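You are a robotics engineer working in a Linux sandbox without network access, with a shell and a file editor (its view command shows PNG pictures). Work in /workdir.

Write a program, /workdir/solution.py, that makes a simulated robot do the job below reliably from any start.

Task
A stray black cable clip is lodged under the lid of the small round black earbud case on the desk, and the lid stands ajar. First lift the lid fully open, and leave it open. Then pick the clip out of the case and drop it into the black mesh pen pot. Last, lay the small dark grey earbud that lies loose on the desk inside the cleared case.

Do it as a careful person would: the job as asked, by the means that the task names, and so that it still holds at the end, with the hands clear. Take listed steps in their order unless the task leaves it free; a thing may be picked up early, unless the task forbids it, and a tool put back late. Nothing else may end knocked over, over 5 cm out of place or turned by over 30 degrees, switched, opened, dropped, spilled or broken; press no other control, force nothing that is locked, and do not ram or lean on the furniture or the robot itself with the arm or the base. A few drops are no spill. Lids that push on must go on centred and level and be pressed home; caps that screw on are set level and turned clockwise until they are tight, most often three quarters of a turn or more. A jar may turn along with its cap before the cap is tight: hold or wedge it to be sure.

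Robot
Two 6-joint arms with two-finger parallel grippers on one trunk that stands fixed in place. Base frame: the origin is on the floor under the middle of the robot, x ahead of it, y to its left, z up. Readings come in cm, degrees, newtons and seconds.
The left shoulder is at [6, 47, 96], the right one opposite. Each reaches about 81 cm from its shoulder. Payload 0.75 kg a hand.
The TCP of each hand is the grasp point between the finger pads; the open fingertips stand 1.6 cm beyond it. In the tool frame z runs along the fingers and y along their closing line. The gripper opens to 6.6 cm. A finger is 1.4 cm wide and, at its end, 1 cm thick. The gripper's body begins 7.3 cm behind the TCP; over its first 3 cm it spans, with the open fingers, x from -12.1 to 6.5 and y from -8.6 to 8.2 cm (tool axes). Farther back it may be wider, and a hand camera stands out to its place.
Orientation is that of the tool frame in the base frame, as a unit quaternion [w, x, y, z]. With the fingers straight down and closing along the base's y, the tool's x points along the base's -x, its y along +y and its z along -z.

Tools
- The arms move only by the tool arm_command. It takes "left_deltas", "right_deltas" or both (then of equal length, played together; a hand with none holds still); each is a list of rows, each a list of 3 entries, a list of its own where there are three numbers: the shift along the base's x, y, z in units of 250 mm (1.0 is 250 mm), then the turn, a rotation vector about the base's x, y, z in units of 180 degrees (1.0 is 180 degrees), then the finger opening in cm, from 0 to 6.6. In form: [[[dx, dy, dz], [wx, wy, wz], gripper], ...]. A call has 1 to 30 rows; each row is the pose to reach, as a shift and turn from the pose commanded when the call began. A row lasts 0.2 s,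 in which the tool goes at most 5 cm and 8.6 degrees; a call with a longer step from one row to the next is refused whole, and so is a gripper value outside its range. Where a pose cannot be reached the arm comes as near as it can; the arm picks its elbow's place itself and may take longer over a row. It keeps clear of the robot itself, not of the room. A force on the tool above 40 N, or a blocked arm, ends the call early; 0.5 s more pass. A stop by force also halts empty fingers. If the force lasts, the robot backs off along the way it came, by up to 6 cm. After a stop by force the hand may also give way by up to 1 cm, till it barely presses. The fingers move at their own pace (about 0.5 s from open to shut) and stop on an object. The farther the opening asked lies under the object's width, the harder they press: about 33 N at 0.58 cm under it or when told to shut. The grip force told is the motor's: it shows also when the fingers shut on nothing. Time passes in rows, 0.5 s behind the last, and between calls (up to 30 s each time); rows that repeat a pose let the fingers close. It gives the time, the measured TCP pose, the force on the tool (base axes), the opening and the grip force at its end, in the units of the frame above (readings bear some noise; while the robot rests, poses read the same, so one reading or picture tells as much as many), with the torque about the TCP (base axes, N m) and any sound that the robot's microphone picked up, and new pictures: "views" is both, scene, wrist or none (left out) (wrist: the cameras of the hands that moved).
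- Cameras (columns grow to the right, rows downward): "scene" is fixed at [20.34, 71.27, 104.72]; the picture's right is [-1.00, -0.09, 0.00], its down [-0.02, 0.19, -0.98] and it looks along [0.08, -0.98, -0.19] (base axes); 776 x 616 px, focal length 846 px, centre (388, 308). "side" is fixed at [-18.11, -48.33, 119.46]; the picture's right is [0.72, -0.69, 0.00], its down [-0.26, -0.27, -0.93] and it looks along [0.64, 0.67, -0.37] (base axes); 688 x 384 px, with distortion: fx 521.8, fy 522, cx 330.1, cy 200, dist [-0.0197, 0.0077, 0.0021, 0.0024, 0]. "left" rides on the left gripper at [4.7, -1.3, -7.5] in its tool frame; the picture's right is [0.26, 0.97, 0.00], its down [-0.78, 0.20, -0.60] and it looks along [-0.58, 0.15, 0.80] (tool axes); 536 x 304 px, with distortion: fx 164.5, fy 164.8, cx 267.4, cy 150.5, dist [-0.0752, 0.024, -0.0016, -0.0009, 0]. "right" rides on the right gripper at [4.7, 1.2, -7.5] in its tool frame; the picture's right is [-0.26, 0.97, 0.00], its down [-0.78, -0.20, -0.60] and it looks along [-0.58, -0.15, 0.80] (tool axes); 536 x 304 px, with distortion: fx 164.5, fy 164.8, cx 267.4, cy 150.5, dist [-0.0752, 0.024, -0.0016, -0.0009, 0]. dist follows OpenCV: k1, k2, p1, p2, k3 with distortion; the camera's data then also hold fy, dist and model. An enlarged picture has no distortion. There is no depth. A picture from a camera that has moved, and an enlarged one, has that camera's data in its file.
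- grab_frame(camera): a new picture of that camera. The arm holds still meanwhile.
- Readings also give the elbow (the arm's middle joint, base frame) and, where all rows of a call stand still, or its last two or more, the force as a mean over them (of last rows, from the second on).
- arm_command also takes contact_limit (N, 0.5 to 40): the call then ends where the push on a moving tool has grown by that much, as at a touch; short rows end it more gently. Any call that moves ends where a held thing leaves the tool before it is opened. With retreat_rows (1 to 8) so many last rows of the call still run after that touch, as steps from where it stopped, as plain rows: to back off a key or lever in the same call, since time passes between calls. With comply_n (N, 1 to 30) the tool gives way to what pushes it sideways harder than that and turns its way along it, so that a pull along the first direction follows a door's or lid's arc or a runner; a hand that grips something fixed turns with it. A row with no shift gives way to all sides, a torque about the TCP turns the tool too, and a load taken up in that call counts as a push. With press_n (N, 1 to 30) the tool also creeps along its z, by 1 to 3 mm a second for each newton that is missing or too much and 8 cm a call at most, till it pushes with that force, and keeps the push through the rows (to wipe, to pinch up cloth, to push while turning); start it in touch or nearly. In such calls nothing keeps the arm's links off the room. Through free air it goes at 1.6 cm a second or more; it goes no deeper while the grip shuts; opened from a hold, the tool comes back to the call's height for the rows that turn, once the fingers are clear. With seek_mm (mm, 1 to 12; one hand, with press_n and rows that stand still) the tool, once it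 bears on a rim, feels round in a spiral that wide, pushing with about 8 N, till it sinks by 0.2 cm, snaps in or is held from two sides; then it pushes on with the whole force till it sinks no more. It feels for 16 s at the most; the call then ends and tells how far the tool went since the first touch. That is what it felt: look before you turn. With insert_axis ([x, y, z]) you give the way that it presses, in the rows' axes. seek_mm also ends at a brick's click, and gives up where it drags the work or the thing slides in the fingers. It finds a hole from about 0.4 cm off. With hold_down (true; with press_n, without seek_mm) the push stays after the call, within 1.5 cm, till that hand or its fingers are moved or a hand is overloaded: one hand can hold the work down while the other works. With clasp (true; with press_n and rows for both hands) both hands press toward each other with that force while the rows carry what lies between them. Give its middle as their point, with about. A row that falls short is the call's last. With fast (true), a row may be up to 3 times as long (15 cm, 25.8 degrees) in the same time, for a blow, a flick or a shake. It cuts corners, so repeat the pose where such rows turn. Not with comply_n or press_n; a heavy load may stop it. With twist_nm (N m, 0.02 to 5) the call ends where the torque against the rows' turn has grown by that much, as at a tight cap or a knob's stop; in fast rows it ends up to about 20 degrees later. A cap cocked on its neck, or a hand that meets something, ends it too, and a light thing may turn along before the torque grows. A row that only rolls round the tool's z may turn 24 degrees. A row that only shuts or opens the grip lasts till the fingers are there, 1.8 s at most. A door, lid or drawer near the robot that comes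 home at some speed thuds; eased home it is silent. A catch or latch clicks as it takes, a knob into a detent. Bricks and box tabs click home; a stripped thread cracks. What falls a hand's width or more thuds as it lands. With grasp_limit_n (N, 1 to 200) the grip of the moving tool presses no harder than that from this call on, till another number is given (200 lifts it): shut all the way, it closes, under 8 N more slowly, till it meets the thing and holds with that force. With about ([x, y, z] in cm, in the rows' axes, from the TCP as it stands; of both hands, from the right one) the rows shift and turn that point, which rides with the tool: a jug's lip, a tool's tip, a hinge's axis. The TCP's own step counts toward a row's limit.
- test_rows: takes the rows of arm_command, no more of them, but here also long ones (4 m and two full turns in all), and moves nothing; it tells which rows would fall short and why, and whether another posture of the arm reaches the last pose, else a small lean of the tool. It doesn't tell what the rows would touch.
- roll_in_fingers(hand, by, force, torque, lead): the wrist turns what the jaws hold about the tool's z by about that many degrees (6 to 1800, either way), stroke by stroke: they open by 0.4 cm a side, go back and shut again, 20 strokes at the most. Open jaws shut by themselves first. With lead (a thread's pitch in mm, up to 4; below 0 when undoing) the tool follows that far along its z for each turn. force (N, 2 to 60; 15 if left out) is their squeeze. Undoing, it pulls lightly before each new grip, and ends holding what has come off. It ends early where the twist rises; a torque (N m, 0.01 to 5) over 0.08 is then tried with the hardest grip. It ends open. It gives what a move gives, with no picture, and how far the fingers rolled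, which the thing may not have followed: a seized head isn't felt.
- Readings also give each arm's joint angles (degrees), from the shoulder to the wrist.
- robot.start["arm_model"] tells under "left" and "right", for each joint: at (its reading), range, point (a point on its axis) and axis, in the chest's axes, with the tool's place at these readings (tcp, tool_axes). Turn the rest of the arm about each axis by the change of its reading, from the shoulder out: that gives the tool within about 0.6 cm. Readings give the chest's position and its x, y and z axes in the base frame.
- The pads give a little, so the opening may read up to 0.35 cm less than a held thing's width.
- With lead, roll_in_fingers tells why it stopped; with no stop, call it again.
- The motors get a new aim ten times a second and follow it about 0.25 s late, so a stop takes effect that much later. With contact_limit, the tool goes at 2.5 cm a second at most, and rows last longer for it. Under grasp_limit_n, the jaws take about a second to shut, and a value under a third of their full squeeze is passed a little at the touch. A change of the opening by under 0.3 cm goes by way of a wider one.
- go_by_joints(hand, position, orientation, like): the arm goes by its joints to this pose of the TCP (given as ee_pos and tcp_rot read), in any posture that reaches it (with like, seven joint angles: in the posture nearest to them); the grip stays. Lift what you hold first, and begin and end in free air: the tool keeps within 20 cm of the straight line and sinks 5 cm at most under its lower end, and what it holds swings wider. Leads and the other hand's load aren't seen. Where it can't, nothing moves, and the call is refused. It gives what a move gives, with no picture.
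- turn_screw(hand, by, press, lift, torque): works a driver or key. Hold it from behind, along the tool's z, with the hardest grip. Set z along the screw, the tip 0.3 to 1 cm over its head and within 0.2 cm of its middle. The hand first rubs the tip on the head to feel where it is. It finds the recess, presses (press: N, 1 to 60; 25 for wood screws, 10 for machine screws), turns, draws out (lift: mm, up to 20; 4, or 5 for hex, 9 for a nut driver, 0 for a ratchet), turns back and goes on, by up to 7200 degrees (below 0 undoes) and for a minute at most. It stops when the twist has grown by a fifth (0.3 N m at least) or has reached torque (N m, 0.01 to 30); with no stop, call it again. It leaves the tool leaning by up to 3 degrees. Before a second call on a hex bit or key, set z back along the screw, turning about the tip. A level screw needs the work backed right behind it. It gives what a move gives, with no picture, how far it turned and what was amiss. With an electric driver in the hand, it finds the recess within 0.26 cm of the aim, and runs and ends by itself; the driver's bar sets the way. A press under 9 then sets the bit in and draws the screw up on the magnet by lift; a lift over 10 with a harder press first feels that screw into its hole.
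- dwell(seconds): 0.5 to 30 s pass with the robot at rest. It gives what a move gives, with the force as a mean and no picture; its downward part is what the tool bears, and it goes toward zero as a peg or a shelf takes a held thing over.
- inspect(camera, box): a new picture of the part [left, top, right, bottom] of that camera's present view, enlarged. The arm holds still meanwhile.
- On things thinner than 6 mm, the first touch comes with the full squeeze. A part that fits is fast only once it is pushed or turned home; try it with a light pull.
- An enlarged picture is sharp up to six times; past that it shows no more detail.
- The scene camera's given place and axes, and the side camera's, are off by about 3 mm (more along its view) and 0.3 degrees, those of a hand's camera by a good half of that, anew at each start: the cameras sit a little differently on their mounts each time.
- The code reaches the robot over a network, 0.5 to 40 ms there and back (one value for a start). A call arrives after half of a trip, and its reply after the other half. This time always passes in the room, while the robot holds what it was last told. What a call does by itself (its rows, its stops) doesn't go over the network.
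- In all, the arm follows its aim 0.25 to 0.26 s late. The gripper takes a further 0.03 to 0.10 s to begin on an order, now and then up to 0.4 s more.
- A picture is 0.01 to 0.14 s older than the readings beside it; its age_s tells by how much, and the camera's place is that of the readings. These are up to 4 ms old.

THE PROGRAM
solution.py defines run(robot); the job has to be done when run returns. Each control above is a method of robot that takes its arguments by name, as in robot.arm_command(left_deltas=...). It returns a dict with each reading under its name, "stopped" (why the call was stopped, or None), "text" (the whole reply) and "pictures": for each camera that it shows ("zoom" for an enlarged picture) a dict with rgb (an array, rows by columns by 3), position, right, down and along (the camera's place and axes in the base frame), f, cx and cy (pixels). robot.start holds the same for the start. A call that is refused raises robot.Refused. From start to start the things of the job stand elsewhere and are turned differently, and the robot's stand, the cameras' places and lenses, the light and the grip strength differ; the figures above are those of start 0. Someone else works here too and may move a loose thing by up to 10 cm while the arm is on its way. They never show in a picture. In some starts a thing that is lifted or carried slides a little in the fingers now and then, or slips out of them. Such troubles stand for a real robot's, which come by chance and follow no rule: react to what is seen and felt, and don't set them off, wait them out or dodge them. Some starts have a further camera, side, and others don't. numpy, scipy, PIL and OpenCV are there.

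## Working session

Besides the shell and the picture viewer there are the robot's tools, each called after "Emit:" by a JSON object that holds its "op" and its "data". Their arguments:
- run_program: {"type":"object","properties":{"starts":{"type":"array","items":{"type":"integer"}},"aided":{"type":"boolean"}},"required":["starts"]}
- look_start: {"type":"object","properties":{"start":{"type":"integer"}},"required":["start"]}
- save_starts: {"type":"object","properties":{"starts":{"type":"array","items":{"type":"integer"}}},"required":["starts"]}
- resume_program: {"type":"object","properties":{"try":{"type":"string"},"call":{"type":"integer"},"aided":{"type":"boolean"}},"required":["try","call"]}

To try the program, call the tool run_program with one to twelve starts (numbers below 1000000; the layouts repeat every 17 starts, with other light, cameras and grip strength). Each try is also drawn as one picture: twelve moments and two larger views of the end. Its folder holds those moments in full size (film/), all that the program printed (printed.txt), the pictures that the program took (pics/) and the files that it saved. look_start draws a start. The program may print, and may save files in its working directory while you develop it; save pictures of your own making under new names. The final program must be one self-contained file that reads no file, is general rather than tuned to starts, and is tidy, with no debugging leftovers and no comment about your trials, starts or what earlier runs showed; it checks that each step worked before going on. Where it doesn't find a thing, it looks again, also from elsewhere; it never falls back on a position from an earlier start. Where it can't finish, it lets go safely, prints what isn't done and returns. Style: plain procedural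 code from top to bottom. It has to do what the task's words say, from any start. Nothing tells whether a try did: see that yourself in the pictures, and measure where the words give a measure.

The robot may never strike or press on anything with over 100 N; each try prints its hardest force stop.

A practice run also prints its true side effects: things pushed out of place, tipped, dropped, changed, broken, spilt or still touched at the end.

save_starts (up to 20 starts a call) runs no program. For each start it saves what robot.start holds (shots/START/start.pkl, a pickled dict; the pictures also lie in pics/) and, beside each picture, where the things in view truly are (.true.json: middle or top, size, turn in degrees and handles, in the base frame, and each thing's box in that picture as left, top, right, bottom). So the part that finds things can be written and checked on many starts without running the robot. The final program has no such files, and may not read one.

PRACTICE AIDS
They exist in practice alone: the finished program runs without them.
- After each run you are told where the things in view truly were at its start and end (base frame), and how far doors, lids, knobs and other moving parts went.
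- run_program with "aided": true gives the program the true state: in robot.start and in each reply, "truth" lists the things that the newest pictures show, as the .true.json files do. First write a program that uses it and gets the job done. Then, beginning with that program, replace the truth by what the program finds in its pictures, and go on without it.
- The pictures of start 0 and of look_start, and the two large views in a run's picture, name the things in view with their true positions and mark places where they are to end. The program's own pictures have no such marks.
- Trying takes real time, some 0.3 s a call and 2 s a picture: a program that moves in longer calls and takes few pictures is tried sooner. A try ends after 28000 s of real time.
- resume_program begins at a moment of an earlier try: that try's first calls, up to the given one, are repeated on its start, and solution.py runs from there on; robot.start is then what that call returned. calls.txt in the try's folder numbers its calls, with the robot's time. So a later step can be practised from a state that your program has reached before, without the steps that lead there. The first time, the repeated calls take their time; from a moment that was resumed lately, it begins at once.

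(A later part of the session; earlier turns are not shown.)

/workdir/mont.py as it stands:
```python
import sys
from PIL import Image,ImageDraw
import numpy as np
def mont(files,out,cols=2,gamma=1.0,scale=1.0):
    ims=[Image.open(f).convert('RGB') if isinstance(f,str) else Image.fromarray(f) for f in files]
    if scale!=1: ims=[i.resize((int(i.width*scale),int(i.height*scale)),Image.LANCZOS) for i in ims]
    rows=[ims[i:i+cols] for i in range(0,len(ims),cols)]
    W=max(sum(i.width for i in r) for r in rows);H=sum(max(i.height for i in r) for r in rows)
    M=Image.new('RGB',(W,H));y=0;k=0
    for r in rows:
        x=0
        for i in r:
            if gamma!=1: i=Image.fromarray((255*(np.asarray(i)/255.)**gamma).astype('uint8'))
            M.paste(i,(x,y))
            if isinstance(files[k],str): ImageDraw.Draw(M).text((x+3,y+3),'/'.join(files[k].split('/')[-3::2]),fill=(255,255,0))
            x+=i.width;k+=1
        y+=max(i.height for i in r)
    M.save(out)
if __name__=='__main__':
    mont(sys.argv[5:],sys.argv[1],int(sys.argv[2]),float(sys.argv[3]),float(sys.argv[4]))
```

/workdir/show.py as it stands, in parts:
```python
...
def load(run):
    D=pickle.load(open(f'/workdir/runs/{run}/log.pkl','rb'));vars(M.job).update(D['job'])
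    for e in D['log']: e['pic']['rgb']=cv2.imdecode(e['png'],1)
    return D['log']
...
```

```bash
cd /workdir && P=runs/021_start415/pics && python3 mont.py /tmp/m415.png 3 0.8 0.55 $P/090_scene.png $P/098_scene.png $P/104_scene.png $P/089_left.png $P/097_left.png $P/103_left.png $P/091_side.png $P/099_side.png $P/105_side.png
python3 - <<'E'
import json,glob
for n in ('089','097','103','111'):
    d=json.load(open(f'/workdir/runs/021_start415/pics/{n}_left.json'))
    print(n,{k:d[k] for k in d if k in('position','along')})
import re
from mont import mont
fs=sorted(glob.glob('/workdir/runs/021_start412/pics/*_zoom.png'))
print(len(fs),[f[-12:-9] for f in fs])
mont(fs[-40:],'/tmp/m412.png',6,0.6,0.4)
E
python3 - <<'E'
import glob
for f in sorted(glob.glob('/workdir/runs/021_start*/calls.txt')):
    s=''.join({'arm_command':'A','grab_frame':'g','inspect':'i','dwell':'d'}[l.split()[3]] for l in open(f))
    print(f[-13:-10], s[55:])
E
```

```text
089 {'position': [26.99, 15.45, 89.12], 'along': [0.9574, 0.1616, -0.2394]}
097 {'position': [20.82, 24.67, 108.5], 'along': [0.6115, 0.0185, -0.791]}
103 {'position': [35.73, 17.85, 101.45], 'along': [0.7322, -0.0136, -0.681]}
111 {'position': [54.2, 22.81, 85.07], 'along': [0.1428, -0.9557, -0.2573]}
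50 ['006', '007', '008', '009', '010', '011', '018', '023', '024', '025', '026', '032', '033', '034', '035', '041', '042', '043', '044', '051', '052', '053', '054', '060', '061', '062', '063', '085', '087', '117', '119', '127', '142', '148', '149', '157', '158', '160', '161', '175', '180', '185', '193', '194', '201', '203', '216', '218', '232', '233']
408 AAAAAAAgggiAAgggiiAAgggiiAiiAAAAAAAgggiAgggiAAAAiAAAAgggiiAAAgggiAiAAAAAAAgggiAiAAAAAAAAgggiiA
410 giAAAAAAAAgggiAAgggiiAAAgggiiAiiAAAAAAAAgggiAgggiAAAAiAAAAgggiiAAAgggiAiAAAAAAAgggiAiAAAAAAAAAgggiiA
412 iiAggggAggggAAAAgggiAiAAAAAAAAgggAAAAAAAAAgggigiAAAgggiAAAAAAAAAgggiAAgggiiAAAgggiiAiiAAAAAAAAgggiAgggiAAAAiAAAgggiiAAAgggiAiAAAAAAAAgggiAiAAAAAAAAAgggiiA
413 AAAgggiAAAAAAAAAgggiAAgggiiAAgggiiAiiAAAAAAAAgggiAgggiAAAAiAAAAgggiiAAAgggiAiAAAAAAAgggiAiAAAAAAAAgggiiA
415 iiiiAgggiiiiAAgggiiiiAgggiiiAggggAggggAAAggggiiiAAgiiiiAgiAAgggigiAAAgggiAAAAAAAAAgggiAAgggiiAAAgggiiAiiAAAAAAAAgggiAgggiAAAAiAAgggiiAAAgggiAiAAAAAAAgggiAiAAAAAAAAgggiiA
416 ggiAAAAAAAAAgggiAAgggiiAAAgggiiAiiAAAAAAAgggiAgggiAAAAiAAAgggiiAAAAgggiAiAAAAAAAAgggiAiAAAAAAAAgggiiA
418 iiiAgggiiiAAggggAAAgggiAAAAAAAAgggiAAgggiiAAAgggiiAiiAAAAAAAAgggiAgggiAAAAiAAgggiiAAgggiAiAAAAAAAAgggiAiAAAAAAAAgggiiA
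420 ggiAAAAAAAAAgggiAAgggiiAAAgggiiAiiAAAAAAAAgggiAgggiAAAAiAAAgggiiAAgggiAiAAAAAAAgggiAAAgggiAiAAAAAAAAAAgggiiA
422 gAAgggiAiAAAAAAAgggAAAAAAAAAgggigiAAgggiAAAAAAAAgggiAAgggiiAAAgggiiAiiAAAAAAAAgggiAgggiAAAAiAAgggiiAAAgggiAiAAAAAAAAgggiAgggiAiAAAAAAAAgggiiA
424 gggiAAAAAAAAgggiAAgggiiAAgggiiAiiAAAAAAAAgggiAgggiAAAAiAAgggiiAAgggiAiAAAAAAAgggiAgggiAiAAAAAAAAgggiiA
```

View /tmp/m415.png

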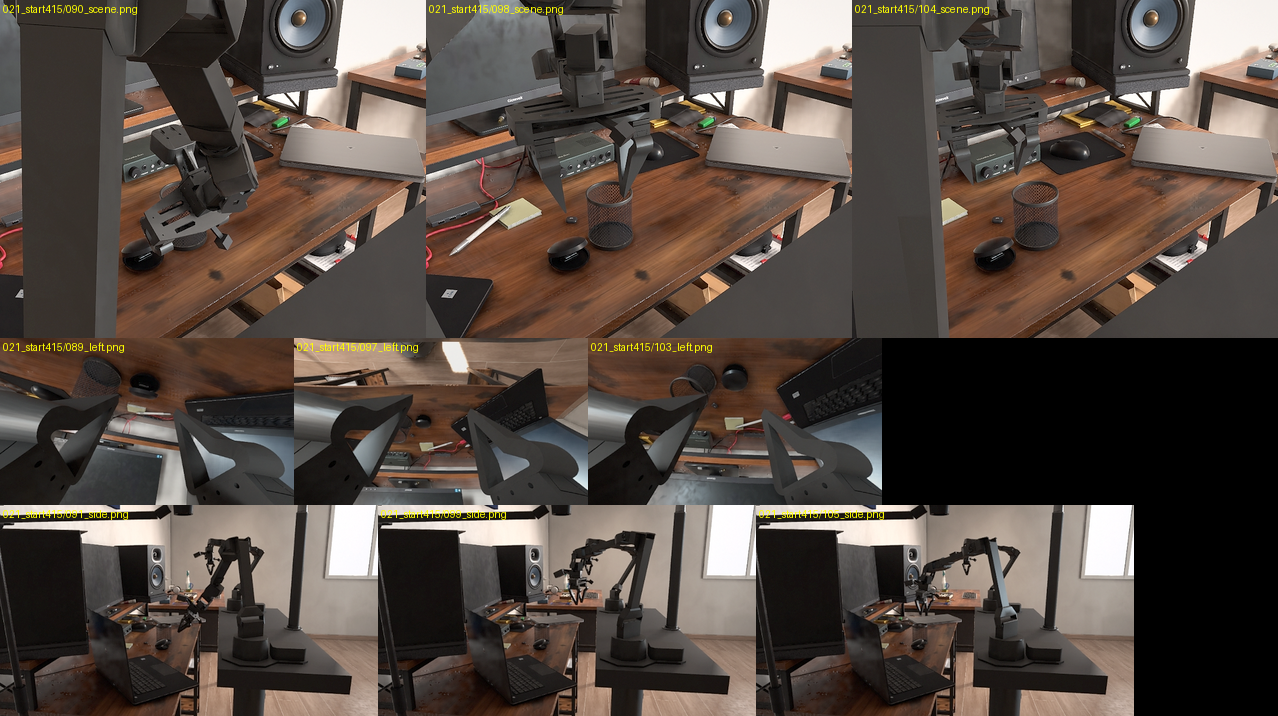

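View /tmp/m412.png

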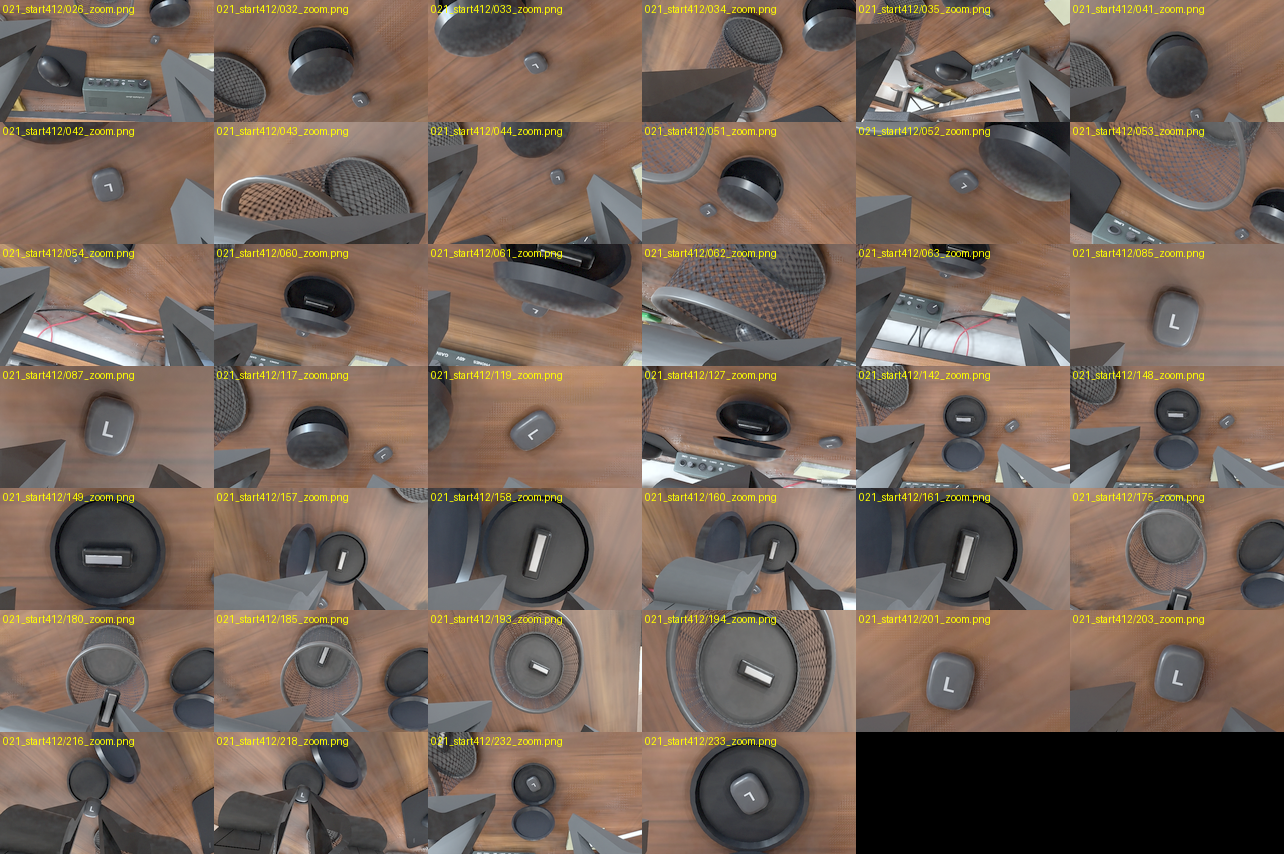

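```bash
cd /workdir && P=runs/021_start415/pics && python3 mont.py /tmp/m415.png 3 0.8 0.55 $P/104_scene.png $P/112_scene.png $P/133_scene.png $P/106_left.png $P/111_left.png $P/121_left.png
python3 - <<'E'
import glob,sys
sys.path.insert(0,'/workdir')
from mont import mont
fs=[]
for s in (420,422,424):
    fs+=sorted(glob.glob(f'/workdir/runs/021_start{s}/pics/*_zoom.png'))[-18:]
mont(fs,'/tmp/m42x.png',6,0.6,0.4)
E
```

```text
(no output)
```

View /tmp/m415.png

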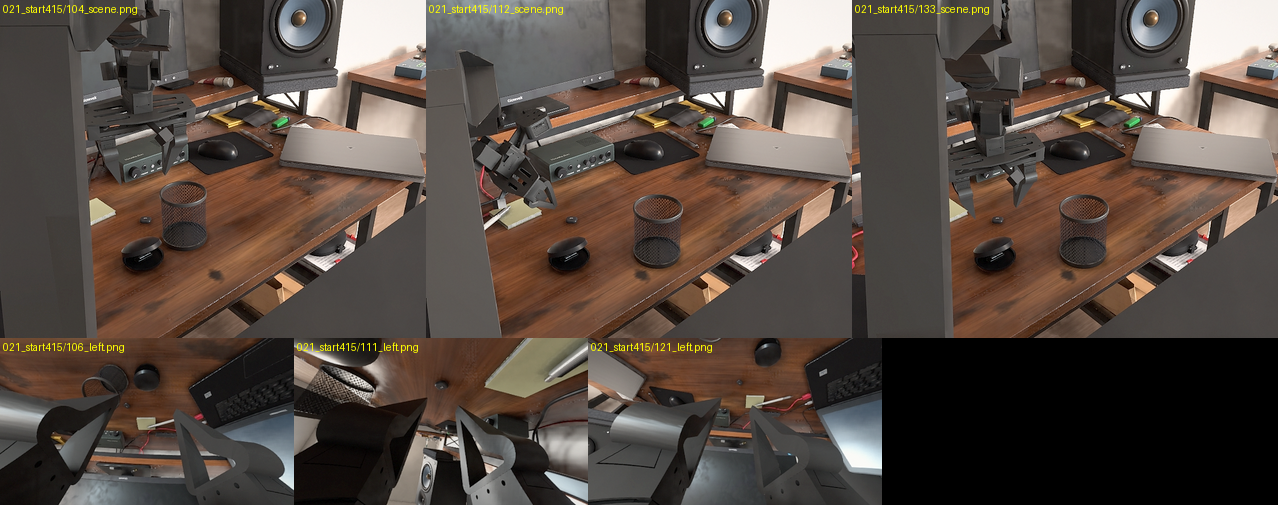

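View /tmp/m42x.png

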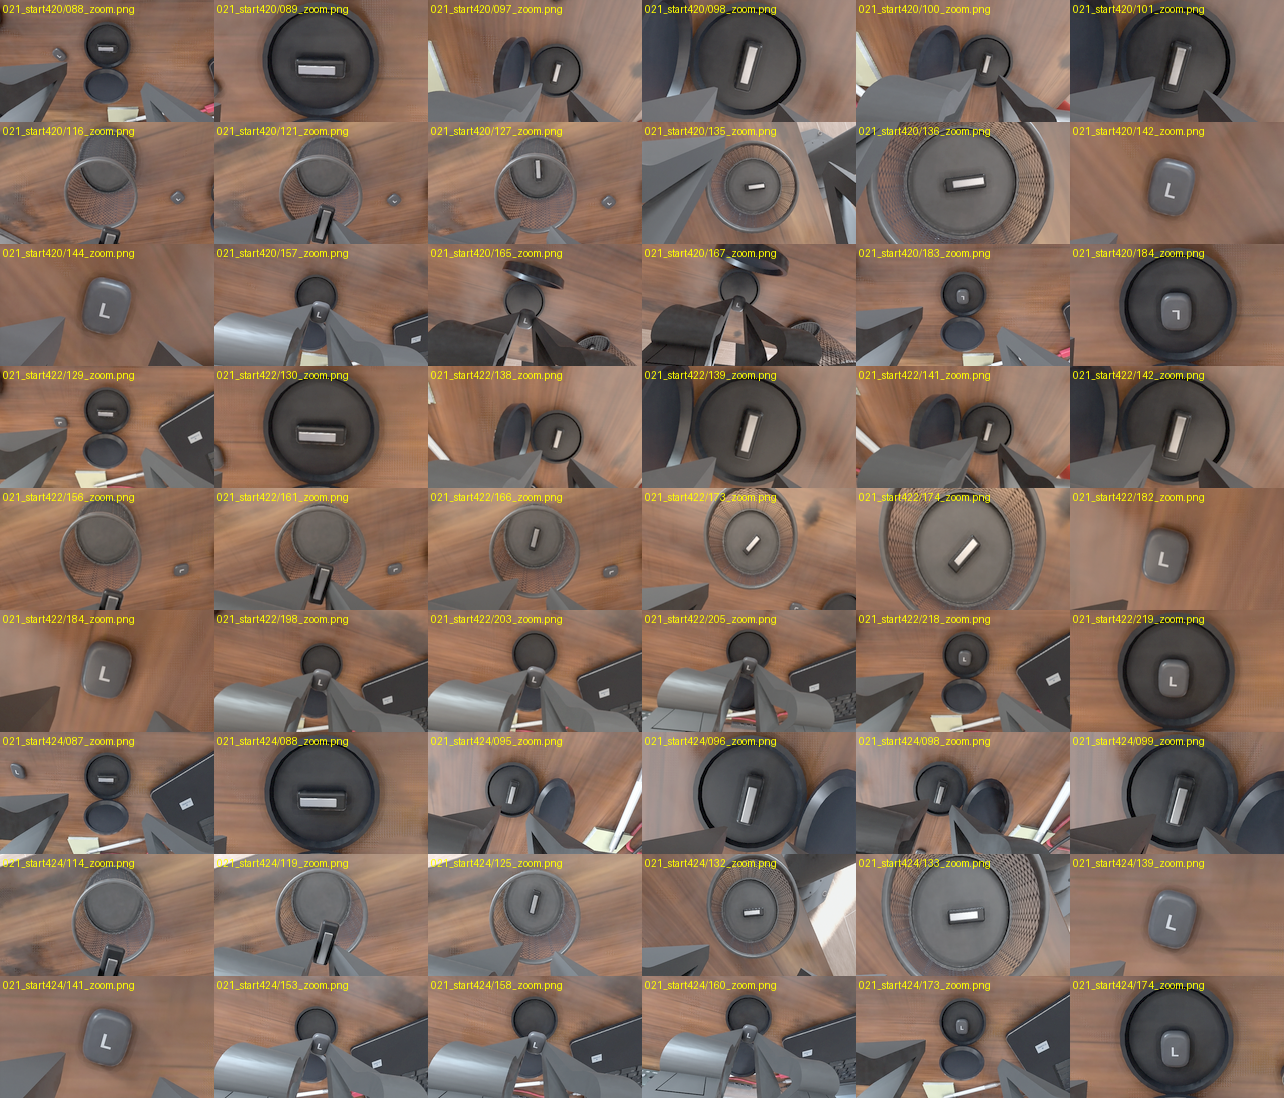

